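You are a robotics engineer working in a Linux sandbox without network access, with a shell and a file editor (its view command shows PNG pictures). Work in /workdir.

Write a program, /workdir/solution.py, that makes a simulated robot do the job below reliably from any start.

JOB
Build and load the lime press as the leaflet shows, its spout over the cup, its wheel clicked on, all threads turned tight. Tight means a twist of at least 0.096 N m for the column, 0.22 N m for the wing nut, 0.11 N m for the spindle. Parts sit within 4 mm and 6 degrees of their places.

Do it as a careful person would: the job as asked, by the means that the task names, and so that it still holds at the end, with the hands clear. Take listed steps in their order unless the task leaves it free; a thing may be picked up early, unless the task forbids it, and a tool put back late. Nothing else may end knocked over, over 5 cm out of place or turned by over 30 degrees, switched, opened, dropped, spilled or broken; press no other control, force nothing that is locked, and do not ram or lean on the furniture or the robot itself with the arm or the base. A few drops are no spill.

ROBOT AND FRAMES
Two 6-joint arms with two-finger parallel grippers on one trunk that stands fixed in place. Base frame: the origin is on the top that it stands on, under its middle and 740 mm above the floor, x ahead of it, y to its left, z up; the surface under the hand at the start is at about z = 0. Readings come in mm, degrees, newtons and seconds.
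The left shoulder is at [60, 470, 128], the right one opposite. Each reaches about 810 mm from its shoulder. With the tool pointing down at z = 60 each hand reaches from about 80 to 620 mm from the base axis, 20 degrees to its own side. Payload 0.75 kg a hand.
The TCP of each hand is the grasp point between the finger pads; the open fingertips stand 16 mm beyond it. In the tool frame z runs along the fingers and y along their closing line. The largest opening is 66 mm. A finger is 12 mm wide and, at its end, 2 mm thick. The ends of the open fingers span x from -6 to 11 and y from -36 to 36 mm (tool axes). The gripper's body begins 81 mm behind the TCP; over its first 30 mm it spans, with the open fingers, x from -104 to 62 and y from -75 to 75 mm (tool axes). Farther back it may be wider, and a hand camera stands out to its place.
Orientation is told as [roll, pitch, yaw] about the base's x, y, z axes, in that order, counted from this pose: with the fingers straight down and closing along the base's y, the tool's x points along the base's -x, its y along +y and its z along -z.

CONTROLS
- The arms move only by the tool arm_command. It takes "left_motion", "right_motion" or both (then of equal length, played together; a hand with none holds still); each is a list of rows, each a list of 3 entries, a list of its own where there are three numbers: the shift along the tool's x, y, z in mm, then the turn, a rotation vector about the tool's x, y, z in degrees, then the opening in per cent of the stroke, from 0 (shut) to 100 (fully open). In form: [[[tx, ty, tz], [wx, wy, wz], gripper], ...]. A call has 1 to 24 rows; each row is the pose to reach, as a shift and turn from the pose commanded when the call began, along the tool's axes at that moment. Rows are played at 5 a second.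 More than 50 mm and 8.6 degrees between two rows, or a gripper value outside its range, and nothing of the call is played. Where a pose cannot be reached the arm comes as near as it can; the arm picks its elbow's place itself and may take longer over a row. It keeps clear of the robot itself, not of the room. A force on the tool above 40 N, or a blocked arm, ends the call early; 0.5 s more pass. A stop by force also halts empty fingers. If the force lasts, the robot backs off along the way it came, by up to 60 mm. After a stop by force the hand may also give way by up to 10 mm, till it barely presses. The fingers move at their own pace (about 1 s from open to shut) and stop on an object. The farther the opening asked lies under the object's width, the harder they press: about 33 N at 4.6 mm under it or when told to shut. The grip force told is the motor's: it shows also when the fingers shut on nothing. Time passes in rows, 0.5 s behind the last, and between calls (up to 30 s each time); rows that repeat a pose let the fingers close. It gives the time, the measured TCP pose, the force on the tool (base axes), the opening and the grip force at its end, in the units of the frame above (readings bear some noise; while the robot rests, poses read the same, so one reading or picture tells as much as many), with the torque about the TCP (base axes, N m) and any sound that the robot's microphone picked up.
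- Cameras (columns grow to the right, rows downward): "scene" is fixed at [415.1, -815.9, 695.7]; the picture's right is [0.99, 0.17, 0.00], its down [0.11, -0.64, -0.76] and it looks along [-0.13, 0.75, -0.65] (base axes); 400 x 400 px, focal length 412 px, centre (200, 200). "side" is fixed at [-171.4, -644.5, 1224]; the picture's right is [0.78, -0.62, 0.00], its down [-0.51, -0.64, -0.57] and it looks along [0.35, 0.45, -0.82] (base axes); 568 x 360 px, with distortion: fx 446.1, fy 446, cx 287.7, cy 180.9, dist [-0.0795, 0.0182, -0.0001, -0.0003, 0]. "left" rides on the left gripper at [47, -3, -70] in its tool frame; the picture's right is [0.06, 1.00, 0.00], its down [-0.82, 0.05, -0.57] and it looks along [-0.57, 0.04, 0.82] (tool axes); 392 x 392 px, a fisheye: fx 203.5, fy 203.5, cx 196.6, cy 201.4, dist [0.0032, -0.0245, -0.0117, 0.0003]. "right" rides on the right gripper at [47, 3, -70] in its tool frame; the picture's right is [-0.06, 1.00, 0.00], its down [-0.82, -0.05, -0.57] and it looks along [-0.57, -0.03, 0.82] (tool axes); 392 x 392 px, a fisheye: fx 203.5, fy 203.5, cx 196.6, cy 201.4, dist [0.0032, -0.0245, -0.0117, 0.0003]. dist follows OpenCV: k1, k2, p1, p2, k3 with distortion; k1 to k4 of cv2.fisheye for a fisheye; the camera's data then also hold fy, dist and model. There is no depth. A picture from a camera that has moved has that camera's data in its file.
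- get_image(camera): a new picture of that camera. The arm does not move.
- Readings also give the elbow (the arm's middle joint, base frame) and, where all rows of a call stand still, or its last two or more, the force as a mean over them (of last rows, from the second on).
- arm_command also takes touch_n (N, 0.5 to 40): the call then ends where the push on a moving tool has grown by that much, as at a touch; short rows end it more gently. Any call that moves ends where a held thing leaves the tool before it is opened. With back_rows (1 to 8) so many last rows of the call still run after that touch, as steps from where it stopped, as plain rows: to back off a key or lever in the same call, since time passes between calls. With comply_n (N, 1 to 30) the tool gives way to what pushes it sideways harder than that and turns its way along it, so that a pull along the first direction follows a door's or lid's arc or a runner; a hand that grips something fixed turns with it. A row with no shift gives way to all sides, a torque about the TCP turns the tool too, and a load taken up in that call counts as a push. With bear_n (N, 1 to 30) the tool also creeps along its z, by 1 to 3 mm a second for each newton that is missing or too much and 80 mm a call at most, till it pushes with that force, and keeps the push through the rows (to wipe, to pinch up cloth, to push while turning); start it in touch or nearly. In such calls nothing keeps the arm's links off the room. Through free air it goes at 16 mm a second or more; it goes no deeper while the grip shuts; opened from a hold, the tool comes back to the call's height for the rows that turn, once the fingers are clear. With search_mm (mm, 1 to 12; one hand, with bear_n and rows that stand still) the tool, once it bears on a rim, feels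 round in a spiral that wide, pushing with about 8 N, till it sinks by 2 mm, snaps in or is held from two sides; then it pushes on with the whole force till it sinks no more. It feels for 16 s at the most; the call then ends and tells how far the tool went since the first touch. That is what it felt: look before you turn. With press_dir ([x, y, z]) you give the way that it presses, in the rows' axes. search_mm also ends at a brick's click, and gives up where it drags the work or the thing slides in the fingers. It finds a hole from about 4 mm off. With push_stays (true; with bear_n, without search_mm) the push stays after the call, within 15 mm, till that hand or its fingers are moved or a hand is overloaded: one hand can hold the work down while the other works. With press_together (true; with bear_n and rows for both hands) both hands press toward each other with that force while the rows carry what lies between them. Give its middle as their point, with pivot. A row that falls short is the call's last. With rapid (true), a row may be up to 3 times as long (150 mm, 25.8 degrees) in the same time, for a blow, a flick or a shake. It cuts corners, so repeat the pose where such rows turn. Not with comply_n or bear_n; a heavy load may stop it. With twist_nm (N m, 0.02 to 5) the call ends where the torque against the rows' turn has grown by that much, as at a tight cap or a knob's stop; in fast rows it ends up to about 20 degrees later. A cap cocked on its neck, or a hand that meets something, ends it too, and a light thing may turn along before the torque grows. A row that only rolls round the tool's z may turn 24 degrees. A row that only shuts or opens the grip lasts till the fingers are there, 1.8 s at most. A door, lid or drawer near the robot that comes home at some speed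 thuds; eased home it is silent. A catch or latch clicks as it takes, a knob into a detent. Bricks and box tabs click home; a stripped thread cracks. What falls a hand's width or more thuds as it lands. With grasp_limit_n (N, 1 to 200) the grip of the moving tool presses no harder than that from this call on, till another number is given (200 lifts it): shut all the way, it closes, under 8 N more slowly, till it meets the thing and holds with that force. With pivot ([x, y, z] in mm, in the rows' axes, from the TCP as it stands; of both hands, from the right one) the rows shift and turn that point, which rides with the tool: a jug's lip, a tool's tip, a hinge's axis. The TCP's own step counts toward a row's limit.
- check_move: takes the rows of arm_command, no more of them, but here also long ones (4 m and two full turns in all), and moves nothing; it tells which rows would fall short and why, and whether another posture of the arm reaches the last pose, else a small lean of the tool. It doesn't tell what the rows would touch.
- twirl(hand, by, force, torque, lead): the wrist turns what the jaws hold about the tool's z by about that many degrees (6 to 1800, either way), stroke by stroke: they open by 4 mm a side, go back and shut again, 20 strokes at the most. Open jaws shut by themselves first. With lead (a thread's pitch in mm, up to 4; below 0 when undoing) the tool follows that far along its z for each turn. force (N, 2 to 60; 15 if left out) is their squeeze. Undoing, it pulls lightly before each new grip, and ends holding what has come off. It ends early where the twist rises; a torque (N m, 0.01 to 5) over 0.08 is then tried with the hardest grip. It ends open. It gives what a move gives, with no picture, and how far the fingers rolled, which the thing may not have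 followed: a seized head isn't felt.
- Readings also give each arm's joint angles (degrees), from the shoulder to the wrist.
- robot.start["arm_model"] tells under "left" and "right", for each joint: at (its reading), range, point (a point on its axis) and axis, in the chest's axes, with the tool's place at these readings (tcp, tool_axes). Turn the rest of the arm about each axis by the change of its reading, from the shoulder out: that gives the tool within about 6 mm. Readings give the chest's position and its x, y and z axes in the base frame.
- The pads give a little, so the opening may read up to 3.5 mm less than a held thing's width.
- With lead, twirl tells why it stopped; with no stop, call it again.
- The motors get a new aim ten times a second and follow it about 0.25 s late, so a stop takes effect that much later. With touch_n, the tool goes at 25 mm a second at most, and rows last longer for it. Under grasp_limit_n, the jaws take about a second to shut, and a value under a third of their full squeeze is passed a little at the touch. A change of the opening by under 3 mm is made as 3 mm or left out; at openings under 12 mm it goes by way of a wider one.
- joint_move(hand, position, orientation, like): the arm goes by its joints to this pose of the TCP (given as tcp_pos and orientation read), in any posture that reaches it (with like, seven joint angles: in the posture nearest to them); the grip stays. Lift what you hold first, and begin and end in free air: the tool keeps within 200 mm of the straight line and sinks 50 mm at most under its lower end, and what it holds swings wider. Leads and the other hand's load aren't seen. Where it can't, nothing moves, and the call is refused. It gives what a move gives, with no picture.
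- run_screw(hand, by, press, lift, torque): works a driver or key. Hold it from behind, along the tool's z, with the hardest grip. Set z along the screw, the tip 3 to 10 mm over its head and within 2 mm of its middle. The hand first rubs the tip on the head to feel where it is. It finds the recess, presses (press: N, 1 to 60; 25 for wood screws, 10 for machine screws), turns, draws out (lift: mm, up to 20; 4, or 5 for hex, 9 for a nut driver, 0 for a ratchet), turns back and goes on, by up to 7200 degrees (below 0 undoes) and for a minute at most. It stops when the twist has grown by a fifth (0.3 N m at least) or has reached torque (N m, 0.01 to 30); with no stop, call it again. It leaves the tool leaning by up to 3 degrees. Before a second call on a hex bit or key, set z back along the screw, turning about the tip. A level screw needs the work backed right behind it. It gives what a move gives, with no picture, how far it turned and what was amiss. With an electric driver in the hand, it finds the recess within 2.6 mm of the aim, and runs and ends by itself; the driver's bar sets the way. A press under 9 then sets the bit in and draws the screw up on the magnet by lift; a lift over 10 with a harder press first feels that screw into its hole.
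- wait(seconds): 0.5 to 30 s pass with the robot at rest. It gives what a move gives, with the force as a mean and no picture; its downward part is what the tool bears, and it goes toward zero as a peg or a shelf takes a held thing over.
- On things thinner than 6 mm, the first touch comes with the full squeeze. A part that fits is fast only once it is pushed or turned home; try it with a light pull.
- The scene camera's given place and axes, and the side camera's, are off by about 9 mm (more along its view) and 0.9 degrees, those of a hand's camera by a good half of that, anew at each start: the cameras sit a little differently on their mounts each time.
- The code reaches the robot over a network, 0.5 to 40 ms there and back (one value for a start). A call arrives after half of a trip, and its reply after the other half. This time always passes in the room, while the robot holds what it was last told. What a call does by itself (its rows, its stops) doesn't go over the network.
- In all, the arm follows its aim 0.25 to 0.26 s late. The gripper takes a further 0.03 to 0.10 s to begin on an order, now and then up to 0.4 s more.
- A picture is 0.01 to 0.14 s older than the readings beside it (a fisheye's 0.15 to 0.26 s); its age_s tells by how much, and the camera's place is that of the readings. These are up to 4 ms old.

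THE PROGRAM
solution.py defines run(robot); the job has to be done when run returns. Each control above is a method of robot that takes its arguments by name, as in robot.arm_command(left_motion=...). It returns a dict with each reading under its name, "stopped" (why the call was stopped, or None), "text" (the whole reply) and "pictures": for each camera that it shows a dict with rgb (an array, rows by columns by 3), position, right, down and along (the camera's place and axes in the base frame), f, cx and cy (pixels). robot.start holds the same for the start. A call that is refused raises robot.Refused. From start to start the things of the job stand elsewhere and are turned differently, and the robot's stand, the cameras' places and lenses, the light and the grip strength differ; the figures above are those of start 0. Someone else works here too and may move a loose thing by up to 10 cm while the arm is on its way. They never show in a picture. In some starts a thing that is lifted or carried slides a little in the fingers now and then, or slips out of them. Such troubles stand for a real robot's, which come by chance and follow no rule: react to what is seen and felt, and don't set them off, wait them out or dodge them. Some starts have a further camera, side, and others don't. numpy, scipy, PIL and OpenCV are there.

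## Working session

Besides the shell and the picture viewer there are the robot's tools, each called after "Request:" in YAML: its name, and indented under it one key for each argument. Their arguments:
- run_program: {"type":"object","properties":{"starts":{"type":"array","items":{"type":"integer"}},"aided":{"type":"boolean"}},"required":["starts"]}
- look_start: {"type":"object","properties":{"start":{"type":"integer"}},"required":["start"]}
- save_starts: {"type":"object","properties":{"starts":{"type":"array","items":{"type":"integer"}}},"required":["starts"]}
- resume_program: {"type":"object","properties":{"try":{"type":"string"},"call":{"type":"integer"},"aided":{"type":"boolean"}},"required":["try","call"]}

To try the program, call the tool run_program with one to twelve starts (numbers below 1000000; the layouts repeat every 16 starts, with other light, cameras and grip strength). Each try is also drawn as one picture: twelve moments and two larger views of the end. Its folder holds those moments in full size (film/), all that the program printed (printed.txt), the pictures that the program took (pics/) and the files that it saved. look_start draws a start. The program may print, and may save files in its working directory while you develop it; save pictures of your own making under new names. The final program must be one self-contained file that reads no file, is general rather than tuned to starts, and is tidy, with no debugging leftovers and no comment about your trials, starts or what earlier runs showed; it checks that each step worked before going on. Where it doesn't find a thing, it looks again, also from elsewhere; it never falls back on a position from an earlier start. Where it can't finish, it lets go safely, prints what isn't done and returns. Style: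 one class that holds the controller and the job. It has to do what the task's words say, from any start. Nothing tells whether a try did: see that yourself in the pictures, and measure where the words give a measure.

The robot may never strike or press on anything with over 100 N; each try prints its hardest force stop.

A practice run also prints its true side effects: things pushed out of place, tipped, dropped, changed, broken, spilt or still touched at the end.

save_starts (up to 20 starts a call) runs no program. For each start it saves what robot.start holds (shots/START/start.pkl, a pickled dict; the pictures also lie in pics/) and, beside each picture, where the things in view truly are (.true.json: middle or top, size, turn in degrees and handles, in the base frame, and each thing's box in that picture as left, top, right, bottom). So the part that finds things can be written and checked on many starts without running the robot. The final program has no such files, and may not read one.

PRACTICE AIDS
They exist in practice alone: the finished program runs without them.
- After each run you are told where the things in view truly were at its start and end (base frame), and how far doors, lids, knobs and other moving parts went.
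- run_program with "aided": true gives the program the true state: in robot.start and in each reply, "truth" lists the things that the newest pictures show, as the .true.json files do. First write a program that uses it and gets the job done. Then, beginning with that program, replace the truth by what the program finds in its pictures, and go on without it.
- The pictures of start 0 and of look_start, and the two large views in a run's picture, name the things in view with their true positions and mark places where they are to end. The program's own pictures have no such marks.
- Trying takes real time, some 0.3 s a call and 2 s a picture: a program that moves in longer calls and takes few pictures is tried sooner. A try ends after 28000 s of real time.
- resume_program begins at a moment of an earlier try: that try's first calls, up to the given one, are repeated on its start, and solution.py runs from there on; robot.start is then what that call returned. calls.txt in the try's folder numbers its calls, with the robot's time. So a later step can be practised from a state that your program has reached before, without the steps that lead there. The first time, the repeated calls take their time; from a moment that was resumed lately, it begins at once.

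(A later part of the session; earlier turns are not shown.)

```bash
cd /workdir; cat > vis.py <<'E'
import numpy as np, cv2, pickle
def proj(p,P):
    d=np.asarray(P,float)-p['position']
    x=d@p['right'];y=d@p['down'];z=d@p['along']
    if p.get('model')=='fisheye':
        r=np.hypot(x,y)+1e-9; th=np.arctan2(r,z); k=p['dist']; t2=th*th
        td=th*(1+t2*(k[0]+t2*(k[1]+t2*(k[2]+t2*k[3]))))
        td=np.where(th>1.3,9,td)
        return np.stack([p['cx']+p['f']*td*x/r,p['cy']+p['f']*td*y/r],-1)
    x=x/z;y=y/z
    if 'dist' in p:
        k=p['dist'];r2=x*x+y*y;s=1+k[0]*r2+k[1]*r2*r2; x=x*s;y=y*s
    return np.stack([p['cx']+p['f']*x,p['cy']+p['f']*y],-1)
def rect(p,o,u,v,w,h,s):
    a,b=np.meshgrid(np.arange(int(w*s))/s,np.arange(int(h*s))/s)
    P=np.array(o,float)+a[...,None]*np.array(u,float)+b[...,None]*np.array(v,float)
    q=proj(p,P).astype(np.float32)
    return cv2.remap(np.ascontiguousarray(p['rgb'][:,:,::-1]),q[...,0],q[...,1],cv2.INTER_CUBIC)
def sheet(ims,n,path):
    h=max(i.shape[0] for i in ims);w=max(i.shape[1] for i in ims)
    ims=[cv2.copyMakeBorder(i,0,h-i.shape[0],0,w-i.shape[1],0) for i in ims]
    while len(ims)%n: ims.append(np.zeros_like(ims[0]))
    cv2.imwrite(path,np.vstack([np.hstack(ims[i:i+n]) for i in range(0,len(ims),n)]))
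E
cat > solution.py <<'E'
import numpy as np, pickle, time
from scipy.spatial.transform import Rotation as Rot
R0=np.diag([-1.,1,-1])
def rpy(o): return Rot.from_euler('xyz',o,degrees=True).as_matrix()@R0
class C:
    def __init__(s,robot):
        s.r=robot; s.last=robot.start; s.g={'left':100,'right':100}; s.log=[]
    def pose(s,h): return np.array(s.last[h+'_tcp_pos']),rpy(s.last[h+'_orientation'])
    def move(s,h,p,R,step=40,**kw):
        p0,Ra=s.pose(h)
        d=Ra.T@(np.array(p)-p0); w=Rot.from_matrix(Ra.T@R).as_rotvec(degrees=True)
        n=int(max(1,np.ceil(np.linalg.norm(d)/step),np.ceil(np.linalg.norm(w)/8)))
        rows=[[list(map(float,d*i/n)),list(map(float,w*i/n)),s.g[h]] for i in range(1,n+1)]
        s.last=s.r.arm_command(**{h+'_motion':rows},**kw)
        print('move',h,np.round(p),'->',s.last[h+'_tcp_pos'],s.last[h+'_orientation'],s.last['stopped'],s.last[h+'_ft_force'])
    def pic(s,c,tag):
        r=s.r.get_image(camera=c)
        s.log.append((tag,r['pictures'][c],{k:v for k,v in s.last.items() if k!='pictures'}))
def run(robot):
    c=C(robot)
    c.move('right',[278,-350,300],rpy([0,0,0]))
    up=np.array([0.5,0,0.866]); nrm=np.array([-0.866,0,0.5])
    R=rpy([0,-35,0])
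    def look(h,y,t):
        tgt=np.array([490,y,0])+up*t
        cam=tgt+nrm*125+up*25
        p=cam-R@np.array([47,0,-70])
        c.move(h,p,R); c.move(h,p,R); c.pic(h,f'{y}_{t}')
    for y,t in [(130,225),(50,225),(-30,225),(-30,140),(50,140),(130,140),(130,60),(50,60),(-30,60)]:
        look('left',y,t)
    c.move('left',[400,50,260],R)
    c.move('left',[300,300,260],rpy([0,0,0]))
    c.move('right',[400,-200,300],R)
    for y,t in [(-190,260),(-110,260),(-110,225),(-110,140),(-110,60)]:
        look('right',y,t)
    pickle.dump(c.log,open('log.pkl','wb'))
E
```

```text
(no output)
```

Request:
run_program:
  starts: [0]

```text
start 0: the program ran to its end; ended at 32 s after 46 calls; force stops 0; side effects: none; picture: runs/003_start0/film.png
truly, at the start (base frame, mm): red press base middle [306.0, -30.0, 30.0], turned -90.0 degrees; blue juice cup middle [201.0, 385.0, 18.0], turned -132.0 degrees; juice pan middle [424.0, 347.0, 21.0], turned -123.0 degrees; black drain disc middle [278.0, 328.0, 14.0], turned -166.0 degrees; steel basket middle [445.0, 132.0, 41.0], turned 180.0 degrees; lime slice middle [122.0, 271.0, 6.0], turned -13.0 degrees; lime slice middle [226.0, 148.0, 16.0], turned 130.0 degrees; wooden plunger middle [313.0, 165.0, 38.0], turned -90.0 degrees; red crossbar middle [349.0, -286.0, 31.0], turned -89.0 degrees; washer middle [282.0, -199.0, 22.0], turned -89.0 degrees; washer middle [222.0, -200.0, 22.0], turned -89.0 degrees; column middle [418.0, -201.0, 94.0], turned -89.0 degrees; wing nut middle [387.0, -327.0, 18.0], turned 55.0 degrees; column middle [418.0, -260.0, 94.0], turned -89.0 degrees; wing nut middle [192.0, -387.0, 18.0], turned -53.0 degrees; spindle middle [544.0, -387.0, 12.0], turned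 -58.0 degrees
truly, at the end (base frame, mm): red press base middle [306.0, -30.0, 30.0], turned -90.0 degrees; blue juice cup middle [201.0, 385.0, 18.0], turned -132.0 degrees; juice pan middle [424.0, 347.0, 21.0], turned -123.0 degrees; black drain disc middle [278.0, 328.0, 14.0], turned -166.0 degrees; steel basket middle [445.0, 132.0, 41.0], turned 180.0 degrees; lime slice middle [122.0, 271.0, 6.0], turned -13.0 degrees; lime slice middle [226.0, 148.0, 16.0], turned 130.0 degrees; wooden plunger middle [313.0, 165.0, 38.0], turned -90.0 degrees; red crossbar middle [349.0, -286.0, 31.0], turned -89.0 degrees; washer middle [282.0, -199.0, 22.0], turned -89.0 degrees; washer middle [222.0, -200.0, 22.0], turned -89.0 degrees; column middle [418.0, -201.0, 94.0], turned -89.0 degrees; wing nut middle [387.0, -327.0, 18.0], turned 55.0 degrees; column middle [418.0, -260.0, 94.0], turned -89.0 degrees; wing nut middle [192.0, -387.0, 18.0], turned -53.0 degrees; spindle middle [544.0, -387.0, 12.0], turned -58.0 degrees
] [0.1, -35.4, 0.1] None [-0.9, 0.8, 0.1]
move left [585. -30. 249.] -> [585.7, 125.6, 246.8] [0.3, -35.3, -0.2] None [-1.2, 1.1, 1.0]
move left [543. -30. 175.] -> [581.1, 115.0, 241.3] [0.3, -35.2, -0.8] None [-1.4, 1.1, 1.0]
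move left [543. -30. 175.] -> [577.5, 106.0, 237.2] [0.2, -35.4, -0.8] None [0.6, 1.1, 0.3]
move left [543.  50. 175.] -> [544.0, 47.0, 167.6] [0.2, -34.9, -0.2] None [3.1, -4.0, 0.8]
move left [543.  50. 175.] -> [542.9, 48.6, 167.0] [0.6, -34.7, -0.3] None [5.3, -5.6, 0.6]
move left [543. 130. 175.] -> [542.5, 129.8, 177.7] [-0.3, -35.3, 0.5] None [3.5, -3.9, 0.8]
move left [543. 130. 175.] -> [540.4, 130.1, 176.1] [-0.2, -34.6, 0.5] None [-1.3, 0.4, -2.1]
move left [503. 130. 106.] -> [506.0, 133.0, 105.6] [0.4, -35.0, -0.4] None [3.7, -3.3, -0.4]
move left [503. 130. 106.] -> [503.7, 130.6, 105.9] [0.1, -35.4, -0.3] None [3.4, -2.3, -0.8]
move left [503.  50. 106.] -> [500.0, 51.3, 115.2] [-0.9, -35.5, 0.6] None [-2.7, 4.4, 0.3]
move left [503.  50. 106.] -> [502.1, 47.9, 106.0] [-0.1, -35.0, 0.0] None [-3.5, 3.5, -0.1]
move left [503. -30. 106.] -> [506.8, -16.0, 105.5] [0.0, -35.1, 0.1] None [-2.9, 3.9, 0.6]
move left [503. -30. 106.] -> [506.8, -16.1, 105.8] [0.0, -35.1, 0.1] None [-1.8, 1.8, 0.3]
move left [400  50 260] -> [398.3, 45.7, 251.9] [0.6, -34.9, -0.7] None [2.4, -5.1, 2.3]
move left [300 300 260] -> [298.1, 301.9, 264.1] [-1.0, -0.7, 0.2] None [2.2, -1.3, 1.7]
move right [ 400 -200  300] -> [396.4, -203.0, 297.1] [-0.5, -34.3, 0.5] None [-2.1, -2.5, -1.6]
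move right [ 603. -190.  279.] -> [605.0, -187.1, 277.5] [0.3, -34.6, -0.4] None [-5.3, -2.5, -2.4]
move right [ 603. -190.  279.] -> [607.3, -185.2, 277.4] [0.6, -35.2, -0.2] None [3.3, 1.9, 1.1]
move right [ 603. -110.  279.] -> [605.3, -185.3, 283.4] [0.5, -35.4, -0.6] None [-1.8, -1.2, -0.4]
move right [ 603. -110.  279.] -> [604.3, -181.9, 283.7] [0.4, -35.6, -0.2] None [-0.3, 0.5, 0.0]
move right [ 585. -110.  249.] -> [596.9, -155.1, 265.8] [0.0, -35.3, 0.3] None [1.2, 0.0, 0.2]
move right [ 585. -110.  249.] -> [594.0, -145.3, 254.5] [-0.4, -34.9, 0.4] None [3.3, 2.2, 0.7]
move right [ 543. -110.  175.] -> [542.1, -111.1, 180.9] [0.5, -35.6, 0.0] None [2.5, 2.2, 0.8]
move right [ 543. -110.  175.] -> [541.0, -114.0, 173.8] [-0.8, -34.6, 0.1] None [-3.3, -3.1, -0.7]
move right [ 503. -110.  106.] -> [505.3, -104.9, 98.7] [-0.3, -34.5, 0.2] None [4.1, 3.3, 0.3]
move right [ 503. -110.  106.] -> [502.8, -108.7, 106.0] [0.1, -35.2, 0.0] None [2.9, 4.4, -0.5]
```

```bash
cd /workdir; python3 - <<'E'
from vis import *
L=pickle.load(open('runs/003_start0/log.pkl','rb'))
up=np.array([0.5,0,0.866]); nrm=np.array([-0.866,0,0.5])
print([l[0] for l in L])
ims=[]
for i in [0,4,7,8,12,13]:
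    tag,p,_=L[i]
    c=p['position']; t=((np.array([490,0,0])-c)@nrm)/(p['along']@nrm); ctr=c+t*p['along']
    o=ctr+np.array([0,110,0])+up*95
    ims.append(rect(p,o,[0,-1,0],-up,220,190,2.8))
sheet(ims,3,'v/leaf.png')
E
```

```text
['130_225', '50_225', '-30_225', '-30_140', '50_140', '130_140', '130_60', '50_60', '-30_60', '-190_260', '-110_260', '-110_225', '-110_140', '-110_60']
```

View /workdir/v/leaf.png

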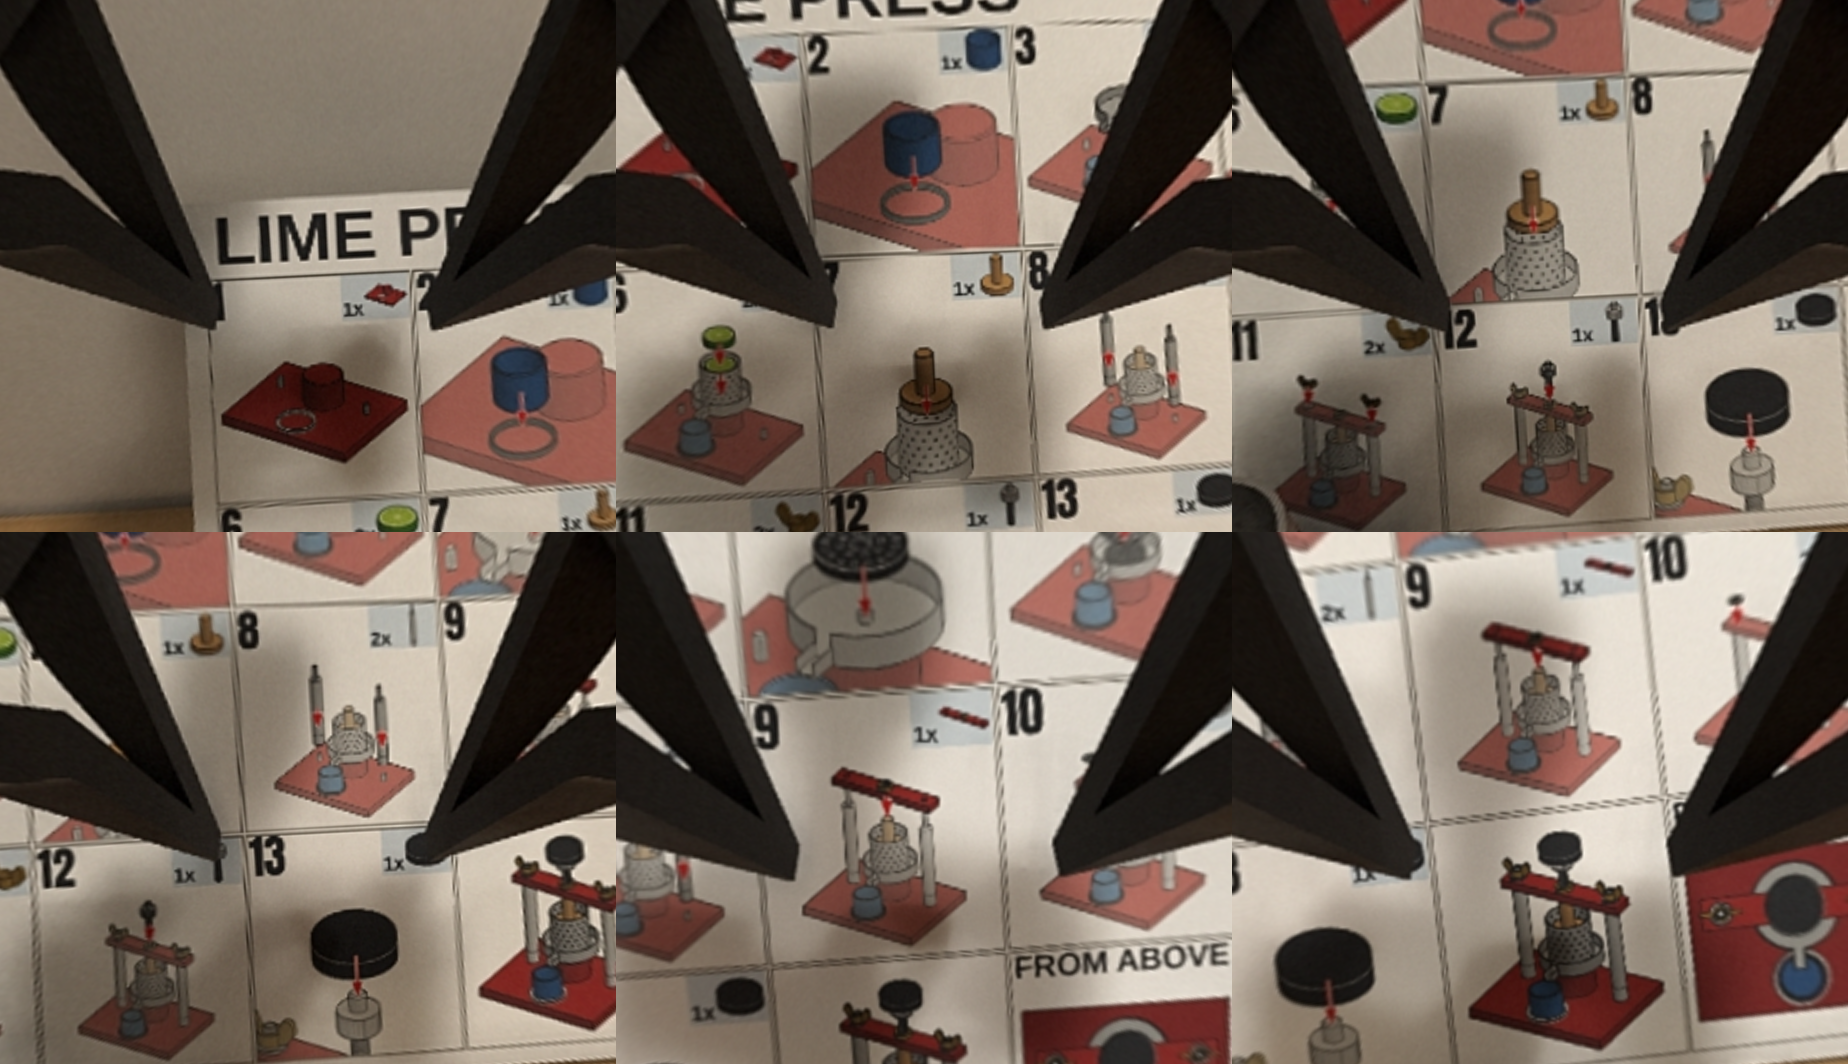

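```bash
cd /workdir
cat > kin.py <<'E'
import numpy as np
from scipy.spatial.transform import Rotation as Rot
R0=np.diag([-1.,1,-1])
def rpy(o): return Rot.from_euler('xyz',o,degrees=True).as_matrix()@R0
def to_rpy(R): return Rot.from_matrix(R@R0).as_euler('xyz',degrees=True)
def rv(w): return Rot.from_rotvec(w,degrees=True).as_matrix()
def vr(R): return Rot.from_matrix(R).as_rotvec(degrees=True)
def Rx(a): return rv([a,0,0])
def Ry(a): return rv([0,a,0])
def Rz(a): return rv([0,0,a])
SH={'left':np.array([60.,470,128]),'right':np.array([60.,-470,128])}
SG={'left':np.array([-1,1,1,-1,1,-1.]),'right':np.ones(6)}
UP=np.array([60.,0,300]); TOOL=np.array([[0,0,1.],[0,1,0],[-1,0,0]])
def fk(h,q,full=False):
    q=np.array(q)*SG[h]
    A=Rz(q[0]); B=A@Ry(q[1]); e=SH[h]+B@UP; C=B@Ry(q[2]-90); w=e+C[:,0]*300
    D=C@Rx(q[3]); E=D@Ry(q[4]); F=E@Rx(q[5]); p=w+F[:,0]*199.8
    if full: return p,F@TOOL,[SH[h],SH[h],e,w,w,w],np.array([A[:,2],A[:,1],A[:,1],C[:,0],D[:,1],E[:,0]])*SG[h][:,None]
    return p,F@TOOL
def ik(h,p,R):
    w=np.array(p)-199.8*R[:,2]-SH[h]; r=np.hypot(w[0],w[1]); d=np.linalg.norm(w); L=np.linalg.norm(UP)
    if d>L+300: return None
    a=np.degrees(np.arccos((L*L+d*d-300**2)/(2*L*d))); b=np.degrees(np.arccos((L*L+300**2-d*d)/(2*L*300)))
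    q1=np.degrees(np.arctan2(w[1],w[0])); q2=np.degrees(np.arctan2(r,w[2]))-a-11.31; q3=180-b+11.31
    M=(Rz(q1)@Ry(q2+q3-90)).T@R@TOOL.T
    q4,q5,q6=Rot.from_matrix(M).as_euler('XYX',degrees=True)
    return np.array([q1,q2,q3,q4,q5,q6])*SG[h]
def q6(r,h): return np.array(r[h+'_joint angles'])[[0,1,3,4,5,6]]
E
python3 - <<'E'
from kin import *
import pickle
np.set_printoptions(precision=2,suppress=True)
for s in [0,7,12]:
  d=pickle.load(open(f'shots/{s}/start.pkl','rb'))
  for h in ['left','right']:
    p,R=fk(h,q6(d,h)); print(p-d[h+'_tcp_pos'],to_rpy(R)-d[h+'_orientation'],ik(h,d[h+'_tcp_pos'],rpy(d[h+'_orientation']))-q6(d,h))
    c=d['pictures'][h]; R=rpy(d[h+'_orientation']); print('  cam',R.T@(c['position']-d[h+'_tcp_pos']),R.T@c['right'],R.T@c['along'])
for tag,c,d in pickle.load(open('runs/003_start0/log.pkl','rb'))[::3]:
  for h in ['left','right']:
    p,R=fk(h,q6(d,h)); print(p-d[h+'_tcp_pos'],to_rpy(R)-d[h+'_orientation'],ik(h,d[h+'_tcp_pos'],rpy(d[h+'_orientation']))-q6(d,h))
E
cat > exlib.py <<'E'
import pickle,time
np.set_printoptions(precision=1,suppress=True,linewidth=200)
class C:
    def __init__(s,robot):
        s.r=robot; s.last=robot.start; s.g={'left':100,'right':100}; s.log=[]; s.moves=[]; s.cmd={}
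    def pose(s,h): return np.array(s.last[h+'_tcp_pos']),rpy(s.last[h+'_orientation'])
    def jm(s,h,p,R):
        s.last=s.r.joint_move(hand=h,position=list(map(float,p)),orientation=list(map(float,to_rpy(R))))
        s.cmd[h]=(np.array(p,float),R); s.note(h,'jm')
    def note(s,h,tag):
        p,R=s.cmd[h]; s.moves.append((h,tag,p,R,{k:v for k,v in s.last.items() if k!='pictures'}))
        a,Ra=s.pose(h)
        print(tag,h,p,'err',a-p,vr(Ra@R.T),s.last['stopped'],s.last[h+'_ft_force'],s.last['time'])
    def move(s,h,p,R=None,step=40,hold=0,**kw):
        p0,Ra=s.cmd[h]; p=np.array(p,float); R=Ra if R is None else R
        d=Ra.T@(p-p0); w=vr(Ra.T@R)
        n=int(max(1,np.ceil(np.linalg.norm(d)/step),np.ceil(np.linalg.norm(w)/8)))
        rows=[[list(map(float,d*i/n)),list(map(float,w*i/n)),s.g[h]] for i in range(1,n+1)]
        rows+=[rows[-1]]*hold
        s.last=s.r.arm_command(**{h+'_motion':rows},**kw)
        s.cmd[h]=(p,R); s.note(h,'mv')
    def pic(s,c,tag):
        r=s.r.get_image(camera=c)
        s.log.append((tag,r['pictures'][c],{k:v for k,v in s.last.items() if k!='pictures'},r.get('truth')))
    def save(s): pickle.dump(s.log,open('log.pkl','wb')); pickle.dump(s.moves,open('moves.pkl','wb'))
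E
cat > ex.py <<'E'
def run(robot):
    c=C(robot)
    c.jm('left',[300,250,220],rpy([0,0,0])); print(c.last['text'])
    c.jm('right',[280,-300,240],rpy([0,0,0]))
    def look(h,tag,tgt,yaw,lean,dist):
        R=rpy([0,-lean,yaw]); p=np.array(tgt)-R[:,2]*dist-R[:,0]*(8-0.1*dist)
        q=ik(h,p,R)
        if q is None: print('no',tag); return
        p0=c.cmd[h][0]
        if np.linalg.norm(p0[:2]-p[:2])>70:
            c.move(h,[p0[0],p0[1],max(p0[2],130)]); c.move(h,[p[0],p[1],max(p[2],130)],R)
        c.move(h,p,R,hold=1); c.pic(h,tag)
    look('left','pan',[424,347,25],0,0,50); look('left','pan',[424,347,25],-40,25,65); look('left','pan',[424,347,25],40,10,65)
    look('left','disc',[278,328,18],-20,0,35); look('left','cup',[201,385,36],-20,0,35); look('left','lime',[226,148,22],-50,0,35)
    look('left','plunger',[313,165,60],-50,25,35)
    look('left','basket',[445,132,70],-40,0,40); look('left','basket',[445,132,60],-40,30,55)
    look('left','base',[334,40,30],-60,20,35); look('left','base',[334,-30,60],-60,20,50)
    c.move('left',[300,100,150]); c.move('left',[260,300,220],rpy([0,0,0]))
    look('right','nut',[192,-387,18],30,0,30); look('right','nut',[192,-387,18],90,0,30);  look('right','nut',[192,-387,18],-30,0,30)
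    look('right','nut',[192,-387,18],30,0,100)
    look('right','wheel',[430,-410,20],10,0,45); look('right','wheel',[430,-410,20],10,35,45)
    look('right','spindle',[544,-387,15],10,0,35); look('right','spindle',[544,-387,15],40,10,35)
    look('right','spindle',[480,-420,15],10,0,100)
    c.move('right',[250,-400,130])
    look('right','washer',[222,-200,22],50,25,35)
    look('right','bar',[330,-286,40],0,35,55)
    c.move('right',[300,-286,180])
    look('right','col',[418,-260,160],20,35,50)
    c.move('right',[360,-260,240],rpy([0,0,20]))
    look('right','col',[418,-260,177],20,0,35)
    c.save()
E
cat kin.py exlib.py ex.py > solution.py
```

```text
[ 0.09 -0.41 -0.26] [-0.02  0.07 -0.02] [ 0.01 -0.11  0.12 -0.07 -0.03  0.01]
  cam [ 46.86  -3.09 -70.32] [ 0.06  1.   -0.  ] [-0.57  0.03  0.82]
[-0.09  0.09 -0.51] [-0.1   0.09 -0.01] [-0.02 -0.07 -0.02 -0.   -0.04 -0.03]
  cam [ 48.04   2.97 -70.17] [-0.06  1.    0.  ] [-0.57 -0.04  0.82]
[-0.08 -0.62  0.02] [-0.07  0.06 -0.13] [-0.01 -0.21  0.4  -0.09 -0.16  0.08]
  cam [ 46.73  -3.37 -70.5 ] [0.06 1.   0.  ] [-0.57  0.03  0.82]
[ 0.16  0.1  -0.13] [0.   0.13 0.1 ] [ 0.02 -0.11  0.09 -0.04 -0.1   0.11]
  cam [ 47.73   3.41 -70.3 ] [-0.06  1.    0.  ] [-0.57 -0.03  0.82]
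[ 0.33 -0.16 -0.17] [-0.01  0.05 -0.01] [ 0.04 -0.1   0.13 -0.05 -0.05  0.04]
  cam [ 47.87  -2.1  -70.59] [0.06 1.   0.  ] [-0.57  0.03  0.82]
[ 0.37 -0.16 -0.13] [0.01 0.1  0.  ] [ 0.03 -0.14  0.13 -0.01 -0.09  0.03]
  cam [ 46.95   2.28 -70.31] [-0.06  1.   -0.  ] [-0.57 -0.03  0.82]
[ 0.08 -0.17 -0.15] [-0.01  0.03  0.05] [-0.01 -0.33  0.63 -0.01 -0.31  0.06]
[ 0.46  0.1  -0.04] [-0.01 -0.05  0.12] [ 0.   -0.06  0.04  0.04  0.05  0.13]Traceback (most recent call last):
  File "<stdin>", line 11, in <module>
TypeError: unsupported operand type(s) for -: 'NoneType' and 'float'
```

```bash
cd /workdir; sed -i 's/if d>L+300: return None/if d>L+300.5: return None\n    d=min(d,L+299.99)/' kin.py; cat kin.py exlib.py ex.py > solution.py
```

```text
(no output)
```

Request:
run_program:
  starts: [0]

```text
start 0: the program ran to its end; ended at 78 s after 83 calls; force stops 1, the hardest at 45 N; side effects: none; picture: runs/004_start0/film.png
truly, at the start (base frame, mm): red press base middle [306.0, -30.0, 30.0], turned -90.0 degrees; blue juice cup middle [201.0, 385.0, 18.0], turned -132.0 degrees; juice pan middle [424.0, 347.0, 21.0], turned -123.0 degrees; black drain disc middle [278.0, 328.0, 14.0], turned -166.0 degrees; steel basket middle [445.0, 132.0, 41.0], turned 180.0 degrees; lime slice middle [122.0, 271.0, 6.0], turned -13.0 degrees; lime slice middle [226.0, 148.0, 16.0], turned 130.0 degrees; wooden plunger middle [313.0, 165.0, 38.0], turned -90.0 degrees; red crossbar middle [349.0, -286.0, 31.0], turned -89.0 degrees; washer middle [282.0, -199.0, 22.0], turned -89.0 degrees; washer middle [222.0, -200.0, 22.0], turned -89.0 degrees; column middle [418.0, -201.0, 94.0], turned -89.0 degrees; wing nut middle [387.0, -327.0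, 18.0], turned 55.0 degrees; column middle [418.0, -260.0, 94.0], turned -89.0 degrees; wing nut middle [192.0, -387.0, 18.0], turned -53.0 degrees; spindle middle [544.0, -387.0, 12.0], turned -58.0 degrees
truly, at the end (base frame, mm): red press base middle [306.0, -30.0, 30.0], turned -90.0 degrees; blue juice cup middle [201.0, 385.0, 18.0], turned -132.0 degrees; juice pan middle [424.0, 347.0, 21.0], turned -123.0 degrees; black drain disc middle [278.0, 328.0, 14.0], turned -166.0 degrees; steel basket middle [445.0, 132.0, 41.0], turned 180.0 degrees; lime slice middle [122.0, 271.0, 6.0], turned -13.0 degrees; lime slice middle [226.0, 148.0, 16.0], turned 130.0 degrees; wooden plunger middle [313.0, 165.0, 38.0], turned -90.0 degrees; red crossbar middle [434.0, -228.0, 38.0], turned -95.0 degrees; washer middle [332.0, -154.0, 38.0], turned -86.0 degrees; washer middle [272.0, -159.0, 38.0], turned -86.0 degrees; column middle [474.0, -156.0, 110.0], turned -86.0 degrees; wing nut middle [455.0, -273.0, 24.0], turned 55.0 degrees; column middle [473.0, -221.0, 104.0], turned -91.0 degrees; wing nut middle [563.0, -331.0, 7.0], turned 116.0 degrees; spindle middle [544.0, -387.0, 12.0], turned -58.0 degrees
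4 -6.8] [-0.6  1.3 23.8] None [-0.2, 0.3, -2.4] 48.7
mv right [ 433.4 -409.4  130. ] err [-19.1  98.9  -8.4] [-0.3  1.2 24.7] None [-2.5, -1.4, -1.4] 50.8
mv right [ 433.4 -409.4   65. ] err [-16.   99.5  -2.8] [-0.2  0.6 24.5] None [-0.7, 0.9, 1.5] 51.9
mv right [ 407.4 -414.    58.9] err [-13.5  98.2  -5.2] [-0.   0.9 25.6] None [4.6, 4.5, 0.3] 53.6
mv right [ 407.4 -414.   130. ] err [-16.3  89.3 -14.2] [-0.1  1.9 24.8] None [0.3, 0.7, -0.9] 54.5
mv right [ 548.4 -386.2  130. ] err [-33.9 131.6  -0.3] [-0.5  0.8 23.8] None [-7.1, -7.6, 7.2] 56.1
mv right [ 548.4 -386.2   50. ] err [-21.7 136.1  37.8] [ 1.  -3.5 23.2] stopped in row 3 (right hand): the force on the tool passed its limit at 45 N (the readings are from after the stop); the commanded pose is now the measured one [-5.3, -1.0, 3.4] 57.4
mv right [ 542.7 -388.1   50.2] err [-16.8 132.8  34.1] [ 0.5 -3.6 22.8] None [2.8, 2.0, 1.1] 58.9
mv right [ 542.7 -388.1  130. ] err [-25.1 130.1  29.1] [ 0.6 -3.2 23.1] None [0.0, -0.4, -0.8] 59.9
mv right [ 478.  -420.3  130. ] err [ -4.4 110.2  30.9] [ 0.8 -4.1 23.6] None [4.2, 1.4, 1.3] 61.2
mv right [ 478.  -420.3  115. ] err [ -4.3 109.7  37.2] [ 0.9 -4.4 23.4] None [1.7, 1.4, 1.4] 62.1
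mv right [ 250. -400.  130.] err [ 8.3 19.1 18.7] [ 1.1 -5.  22.9] None [1.8, -0.7, 0.7] 63.8
mv right [ 250. -400.  130.] err [ 6.7 18.7 18.5] [ 1.1 -4.9 22.9] None [3.0, -0.2, 0.0] 64.5
mv right [ 215.1 -208.2  130. ] err [-64.7 -11.5  16. ] [ 0.7 -5.4 22.6] None [0.4, 0.7, 1.8] 66.3
mv right [ 215.1 -208.2   55.6] err [-59.5  -8.7  17.5] [ 0.7 -5.4 23. ] None [0.0, -0.1, 1.4] 67.5
mv right [ 215.1 -208.2  130. ] err [-64.3 -14.6   7.7] [-0.2 -4.8 22.3] None [-0.2, 1.0, -1.5] 68.4
mv right [ 300.5 -286.   130. ] err [-45.4  25.4  18.8] [ 0.2 -4.8 23.2] None [-2.0, -2.2, -0.7] 70.3
mv right [ 300.5 -286.    86.5] err [-38.9  30.9  26.5] [ 0.7 -5.5 23. ] None [-0.1, 0.4, 1.6] 71.4
mv right [ 300. -286.  180.] err [-46.9  22.3  15.4] [-0.1 -4.8 22.3] None [0.1, 0.8, -1.7] 72.5
mv right [ 300. -286.  180.] err [-47.3  22.8  15.9] [-0.1 -4.7 22.3] None [-0.2, 0.0, -2.0] 73.3
mv right [ 393.4 -269.   202.7] err [-66.2  56.7  25.4] [ 0.1 -4.6 22.7] None [-1.0, -1.0, -1.0] 74.4
mv right [ 393.4 -269.   202.7] err [-66.3  57.9  25.8] [ 0.4 -4.4 22.8] None [-1.8, -0.5, -0.2] 75.3
mv right [ 360. -260.  240.] err [-66.   42.1  24.2] [ 0.4 -5.2 22.9] None [-1.5, -2.0, -1.9] 76.8
mv right [ 422.2 -258.5  212. ] err [-73.5  70.2  30.5] [ 0.3 -4.5 22.7] None [-2.2, -1.1, -1.5] 77.9
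```

```bash
cd /workdir; cut -c1-260 runs/004_start0/printed.txt | sed -n '1,1p;16,72p'
```

```text
jm left [300. 250. 220.] err [-0.5 -2.6 -7. ] [ 1.   1.1 -0.1] None [0.8, -1.9, 0.9] 1.6
right_grip_force: 0.1
right_joint angles: [49.0, -2.8, 0.0, 78.9, -0.1, 105.1, 48.7]
right_elbow: [89.1, -436.0, 431.0]
chest position: [0.0, 0.0, 128.1]
chest axes: [[1.0, 0.0, 0.0], [0.0, 1.0, 0.0], [0.0, 0.0, 1.0]]
jm right [ 280. -300.  240.] err [ 0.3  1.7 -4.4] [-0.8  0.8  0.2] None [1.4, 2.6, 1.2] 2.8
mv left [300. 250. 220.] err [-1.  -2.  -7.5] [ 1.   1.1 -0.1] None [1.6, -2.3, 0.4] 3.6
mv left [427. 347. 130.] err [-7.3  1.  -6.8] [0.5 1.4 0.2] None [-1.6, 1.6, -0.3] 5.1
mv left [427. 347.  75.] err [-1.9 -1.2 -3.3] [ 0.2  0.5 -0. ] None [0.2, -0.2, 0.9] 6.2
mv left [404.  363.8  84.5] err [-2.6 -1.6 -8.3] [0.1 1.6 0.1] None [2.9, -1.7, -0.9] 8.1
mv left [416.5 340.7  89.3] err [-4.3  4.7 -6.5] [ 0.4  1.  -0. ] None [-2.5, 1.4, 0.9] 11.0
mv left [416.5 340.7 130. ] err [ -4.1   3.7 -13.8] [0.9 1.8 0.7] None [0.3, 1.6, -1.3] 12.0
mv left [282.2 326.5 130. ] err [ 1.1  2.3 -4.3] [0.5 0.5 0.8] None [3.4, -0.9, -0.3] 14.1
mv left [282.2 326.5  53. ] err [ 0.5  1.4 -0.7] [0.1 0.1 0.5] None [1.2, 0.3, 2.0] 15.2
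mv left [282.2 326.5 130. ] err [-2.8  4.  -9.6] [1.  1.2 0.5] None [-0.1, 0.6, -1.9] 16.1
mv left [205.2 383.5 130. ] err [ 0.8 -0.6 -2.8] [ 0.3  0.3 -0. ] None [0.7, -1.0, 0.3] 17.2
mv left [205.2 383.5  71. ] err [-1.5  0.8  0.4] [ 0.2  0.2 -0.1] None [1.2, -0.3, 2.0] 18.4
mv left [205.2 383.5 130. ] err [-3.4  2.2 -6.8] [ 0.8  1.  -0. ] None [-0.4, 0.2, -0.6] 19.3
mv left [228.9 144.6 130. ] err [-2.4  5.9 -7.2] [1.1 0.7 0.8] None [-1.4, 2.4, -0.6] 21.2
mv left [228.9 144.6  57. ] err [-0.6  1.9 -2.1] [0.6 0.4 0.7] None [-0.4, 0.5, 1.8] 22.3
mv left [228.9 144.6 130. ] err [ -1.6   5.  -13.3] [2.  1.  0.6] None [0.2, 0.7, -1.7] 23.2
mv left [306.1 173.2 130. ] err [-2.9  0.6 -9.1] [1.3 1.2 0.2] None [2.2, -3.3, -0.4] 24.6
mv left [306.1 173.2  93.6] err [-3.3  0.3 -2.7] [ 0.5  0.5 -0. ] None [0.5, 0.0, 0.3] 25.5
mv left [306.1 173.2 130. ] err [ -5.    3.3 -15.1] [1.7 1.4 0.1] None [-0.3, -0.3, -1.2] 26.2
mv left [448.1 129.4 130. ] err [-4.5  0.8 -9.4] [ 0.8  0.9 -0.6] None [-3.6, 3.2, -0.6] 27.5
mv left [448.1 129.4 110. ] err [-2.5 -0.8 -5.3] [ 0.5  0.5 -0.6] None [-0.2, -0.1, 1.6] 28.4
mv left [425.6 148.3 108.9] err [ -0.6   2.5 -15.4] [1.5 1.6 0. ] None [3.3, -2.6, -0.5] 30.0
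mv left [425.6 148.3 130. ] err [ -3.    4.7 -20.5] [1.7 2.  0.2] None [0.0, 0.5, -1.0] 30.7
mv left [330.1  46.7 130. ] err [ -1.4   5.1 -10.1] [1.  0.8 0.5] None [-1.4, 3.2, -0.4] 32.1
mv left [330.1  46.7  64.4] err [ 0.7  1.2 -4.5] [0.6 0.5 0.3] None [-0.2, -0.7, 1.1] 33.2
mv left [326.9 -17.6 108. ] err [ -1.4   4.7 -11.2] [ 1.3  0.7 -0.3] None [-1.6, 4.2, -1.0] 34.4
mv left [300. 100. 150.] err [ -1.1  -1.3 -11.8] [ 1.3  0.9 -0. ] None [1.7, -2.3, 0.2] 35.7
mv left [260. 300. 220.] err [ 1.2 -1.7 -5.5] [ 0.7  0.7 -0.8] None [1.3, -2.2, 0.7] 37.8
mv right [ 280. -300.  240.] err [-0.6  0.1 -5.9] [-0.7  0.9  0.1] None [0.0, 0.1, 0.0] 38.5
mv right [ 196.3 -384.5  130. ] err [-0.6 -0.1 -1.4] [-0.4  0.7  0. ] None [0.6, 1.2, 0.8] 40.0
mv right [ 196.3 -384.5   48. ] err [-1.  -0.3 -0.7] [-0.2  0.3  0.2] None [-0.2, 0.9, 1.8] 41.3
mv right [ 192. -382.   48.] err [ 0.5 -1.1 -1.5] [ -0.2   0.1 -19.1] None [0.8, 1.9, -1.1] 43.1
mv right [ 196.3 -389.5   48. ] err [ 1.3 -1.6 -0.3] [-1.  -0.8 25.9] None [9.1, -3.5, 5.9] 45.6
mv right [ 190.3 -388.   118. ] err [-5.9 -4.4 -6.5] [-0.6  1.2 23.5] None [0.3, -0.6, -2.5] 47.9
mv right [ 190.3 -388.   130. ] err [-6.  -4.4 -6.8] [-0.6  1.3 23.8] None [-0.2, 0.3, -2.4] 48.7
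mv right [ 433.4 -409.4  130. ] err [-19.1  98.9  -8.4] [-0.3  1.2 24.7] None [-2.5, -1.4, -1.4] 50.8
mv right [ 433.4 -409.4   65. ] err [-16.   99.5  -2.8] [-0.2  0.6 24.5] None [-0.7, 0.9, 1.5] 51.9
mv right [ 407.4 -414.    58.9] err [-13.5  98.2  -5.2] [-0.   0.9 25.6] None [4.6, 4.5, 0.3] 53.6
mv right [ 407.4 -414.   130. ] err [-16.3  89.3 -14.2] [-0.1  1.9 24.8] None [0.3, 0.7, -0.9] 54.5
mv right [ 548.4 -386.2  130. ] err [-33.9 131.6  -0.3] [-0.5  0.8 23.8] None [-7.1, -7.6, 7.2] 56.1
mv right [ 548.4 -386.2   50. ] err [-21.7 136.1  37.8] [ 1.  -3.5 23.2] stopped in row 3 (right hand): the force on the tool passed its limit at 45 N (the readings are from after the stop); the commanded pose is now the measured one [-5.3, -1.0, 3.4] 57.4
mv right [ 542.7 -388.1   50.2] err [-16.8 132.8  34.1] [ 0.5 -3.6 22.8] None [2.8, 2.0, 1.1] 58.9
mv right [ 542.7 -388.1  130. ] err [-25.1 130.1  29.1] [ 0.6 -3.2 23.1] None [0.0, -0.4, -0.8] 59.9
mv right [ 478.  -420.3  130. ] err [ -4.4 110.2  30.9] [ 0.8 -4.1 23.6] None [4.2, 1.4, 1.3] 61.2
mv right [ 478.  -420.3  115. ] err [ -4.3 109.7  37.2] [ 0.9 -4.4 23.4] None [1.7, 1.4, 1.4] 62.1
mv right [ 250. -400.  130.] err [ 8.3 19.1 18.7] [ 1.1 -5.  22.9] None [1.8, -0.7, 0.7] 63.8
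mv right [ 250. -400.  130.] err [ 6.7 18.7 18.5] [ 1.1 -4.9 22.9] None [3.0, -0.2, 0.0] 64.5
mv right [ 215.1 -208.2  130. ] err [-64.7 -11.5  16. ] [ 0.7 -5.4 22.6] None [0.4, 0.7, 1.8] 66.3
mv right [ 215.1 -208.2   55.6] err [-59.5  -8.7  17.5] [ 0.7 -5.4 23. ] None [0.0, -0.1, 1.4] 67.5
mv right [ 215.1 -208.2  130. ] err [-64.3 -14.6   7.7] [-0.2 -4.8 22.3] None [-0.2, 1.0, -1.5] 68.4
mv right [ 300.5 -286.   130. ] err [-45.4  25.4  18.8] [ 0.2 -4.8 23.2] None [-2.0, -2.2, -0.7] 70.3
mv right [ 300.5 -286.    86.5] err [-38.9  30.9  26.5] [ 0.7 -5.5 23. ] None [-0.1, 0.4, 1.6] 71.4
```

```bash
cd /workdir
python3 - <<'E'
from kin import *
import pickle
np.set_printoptions(precision=2,suppress=True,linewidth=200)
M=pickle.load(open('runs/004_start0/moves.pkl','rb'))
prev=None
for h,tag,p,R,d in M:
    if h=='left':
        qc=ik(h,p,R); qm=ik(h,d[h+'_tcp_pos'],rpy(d[h+'_orientation']))
        _,_,pts,ax=fk(h,qm,True)
        F=np.array(d[h+'_ft_force']);T=np.array(d[h+'_moment'])
        tau=np.array([a@(T+np.cross((np.array(d[h+'_tcp_pos'])-o)/1000,F)) for o,a in zip(pts,ax)])
        if prev is not None: print('dq',np.round(qc-prev,0),'e',qc-qm,'tau',tau)
        prev=qc
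    elif 41.5<d['time']<46: print('\n'.join(l for l in d['text'].split('\n') if not l.startswith('left') and not l.startswith('chest') and not l.startswith('right_')))
print(list(d))
E
```

```text
dq [0. 0. 0. 0. 0. 0.] e [-0.37 -1.16 -0.17 -0.01 -0.15 -0.26] tau [ 0.1   0.16 -0.66  0.18 -0.49  0.09]
dq [-24.  14.   0.   0. -14. -24.] e [-0.22 -0.02 -1.35  0.02 -0.12 -0.42] tau [-0.41  0.16  0.72 -0.17  0.44  0.03]
dq [  0.   4.   6.  -0. -10.   0.] e [-0.27 -0.36 -0.19  0.03  0.01 -0.29] tau [ 0.02 -0.34 -0.3   0.02 -0.02  0.03]
dq [ -8. -16.  23.  21. -27. -63.] e [-0.33 -1.24 -0.07  0.08 -0.16 -0.55] tau [ 0.22  0.19 -0.81  0.24 -0.44  0.07]
dq [ 14.  11. -19. -31.  24. 114.] e [ 0.41 -0.18 -1.08 -0.04  0.23  0.43] tau [-0.15 -0.24  0.67 -0.01  0.52 -0.02]
dq [ 0. -3. -5.  1.  7. -1.] e [ 0.2  -1.24 -1.13  0.13  0.24 -0.61] tau [-0.64  0.45  0.45 -0.21  0.07  0.05]
dq [  8. -18.  20.  10.   3. -55.] e [ 0.44 -0.68 -0.24  0.17  0.26 -0.42] tau [-0.33  0.04 -0.98 -0.22 -0.7   0.05]
dq [  0.   8.   9.  -0. -17.   0.] e [ 0.26 -0.1  -0.06  0.09  0.04 -0.3 ] tau [-0.26 -0.55 -0.75 -0.15 -0.12  0.02]
dq [ 0. -8. -9.  0. 17. -0.] e [ 0.3  -0.9  -1.13  0.16  0.46 -0.26] tau [-0.16  0.46  0.61 -0.12  0.04  0.04]
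dq [ -2. -20.  15.  -0.   5.  -2.] e [-0.17 -0.75 -0.12  0.13  0.43 -0.2 ] tau [ 0.07 -0.08 -0.43  0.05 -0.25  0.02]
dq [  0.   6.   9.  -0. -14.   0.] e [-0.09  0.29 -0.1   0.07 -0.41 -0.03] tau [-0.05 -0.39 -0.92 -0.08 -0.22 -0.01]
dq [ 0. -6. -9.  0. 14.  0.] e [-0.14 -0.52 -1.05  0.17  0.32 -0.19] tau [ 0.04  0.06  0.26 -0.03  0.05 -0.03]
dq [ 32.  39. -36.  -0.  -3.   2.] e [ 0.15 -0.12 -1.31 -0.11  0.12 -0.61] tau [-0.01  0.19  0.96  0.09  0.51  0.06]
dq [  0.   6.   8.   0. -13.  -0.] e [ 0.09 -0.28 -0.07 -0.07 -0.35 -0.57] tau [ 0.03 -0.58 -0.2   0.06  0.16  0.02]
dq [ 0. -6. -8. -0. 13.  0.] e [ 0.15 -1.3  -1.03 -0.01  0.08 -0.44] tau [-0.23  0.58  0.59 -0.08  0.06  0.05]
dq [-12. -10.  16.  -0. -31. -12.] e [-0.33 -1.15 -0.09  0.14 -0.56 -0.6 ] tau [ 0.13  0.19 -1.03  0.03 -0.63  0.  ]
dq [ 0.  3.  4. -0. -7.  0.] e [-0.38 -0.16 -0.19  0.09 -0.35 -0.42] tau [-0.19 -0.08 -0.16 -0.   -0.03  0.05]
dq [ 0. -3. -4.  0.  7. -0.] e [-0.35 -1.24 -1.15  0.24  0.19 -0.61] tau [0.1  0.4  0.35 0.07 0.03 0.05]
dq [ -9.  40. -61.   0.  46.   1.] e [-0.26 -0.23 -1.41 -0.02  0.44  0.34] tau [ 0.05  0.35  1.26  0.    0.97 -0.05]
dq [ 0.  0.  3.  0. -4. -0.] e [-0.25 -0.42 -0.29 -0.01  0.01  0.36] tau [ 0.2  -0.77 -0.4   0.08  0.07 -0.09]
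dq [  0. -23.  42.  -1. -49.   1.] e [ 0.2  -1.75  0.04 -0.1  -0.49  0.23] tau [-0.1   0.14 -1.09 -0.03 -0.65 -0.  ]
dq [ 0. -2. -2.  0.  4. -0.] e [ 0.21 -1.63 -1.06 -0.12  0.09  0.06] tau [-0.21  0.46  0.44 -0.02  0.12  0.03]
dq [ 15.   7. -14.   3.  16.  -6.] e [ 0.18 -0.32 -1.23 -0.01  0.25 -0.36] tau [-0.33  0.2   1.07 -0.08  0.65  0.06]
dq [  0.   4.   7.   0. -11.  -0.] e [ 0.14 -0.64  0.27 -0.   -0.43 -0.14] tau [ 0.25 -0.52 -0.45  0.08 -0.09  0.02]
dq [  4.   7. -20.  -2.  13.   6.] e [ 0.18 -0.5  -1.03 -0.23  0.03  0.56] tau [-0.31  0.67  1.52 -0.1   0.89 -0.03]
dq [ -5. -24.  27.   2.  -3.  -6.] e [-0.24 -1.58  0.08  0.09 -0.1  -0.25] tau [-0.12 -0.06 -0.87 -0.02 -0.55  0.03]
dq [-16. -23.   9.  -1.  34.  45.] e [-0.18 -1.09 -0.1   0.09  0.2   0.62] tau [ 0.27  0.02 -0.74  0.17 -0.49 -0.05]
time: 43.1
right hand out of reach, approached as far as the arm can: row 6 (row 6: the arm would meet the robot's body; short by 0.0 mm and 4.0 degrees)
right joints allow a turn about the tool's z of: [70.0, 0.0]
time: 45.6
right hand out of reach, approached as far as the arm can: row 10 (row 10: the arm would meet the robot's body; short by 0.0 mm and 4.0 degrees)
right joints allow a turn about the tool's z of: [0.0, -70.0]
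['stopped', 'text', 'time', 'left_tcp_pos', 'left_orientation', 'left_ft_force', 'left_moment', 'left_grip_width', 'left_grip_force', 'left_joint angles', 'left_elbow', 'right_tcp_pos', 'right_orientation', 'right_ft_force', 'right_moment', 'right_grip_width', 'right_grip_force', 'right_joint angles', 'right_elbow', "right joints allow a turn about the tool's z of", 'chest position', 'chest axes', 'stops so far']
```

```bash
cd /workdir; python3 - <<'E'
from vis import *
L=pickle.load(open('runs/004_start0/log.pkl','rb'))
ims=[]
for l in L[:12]:
    ims.append(cv2.resize(l[1]['rgb'][20:300,56:336,::-1],None,fx=1.6,fy=1.6,interpolation=cv2.INTER_CUBIC))
sheet(ims,4,'v/a.png')
E
```

```text
(no output)
```

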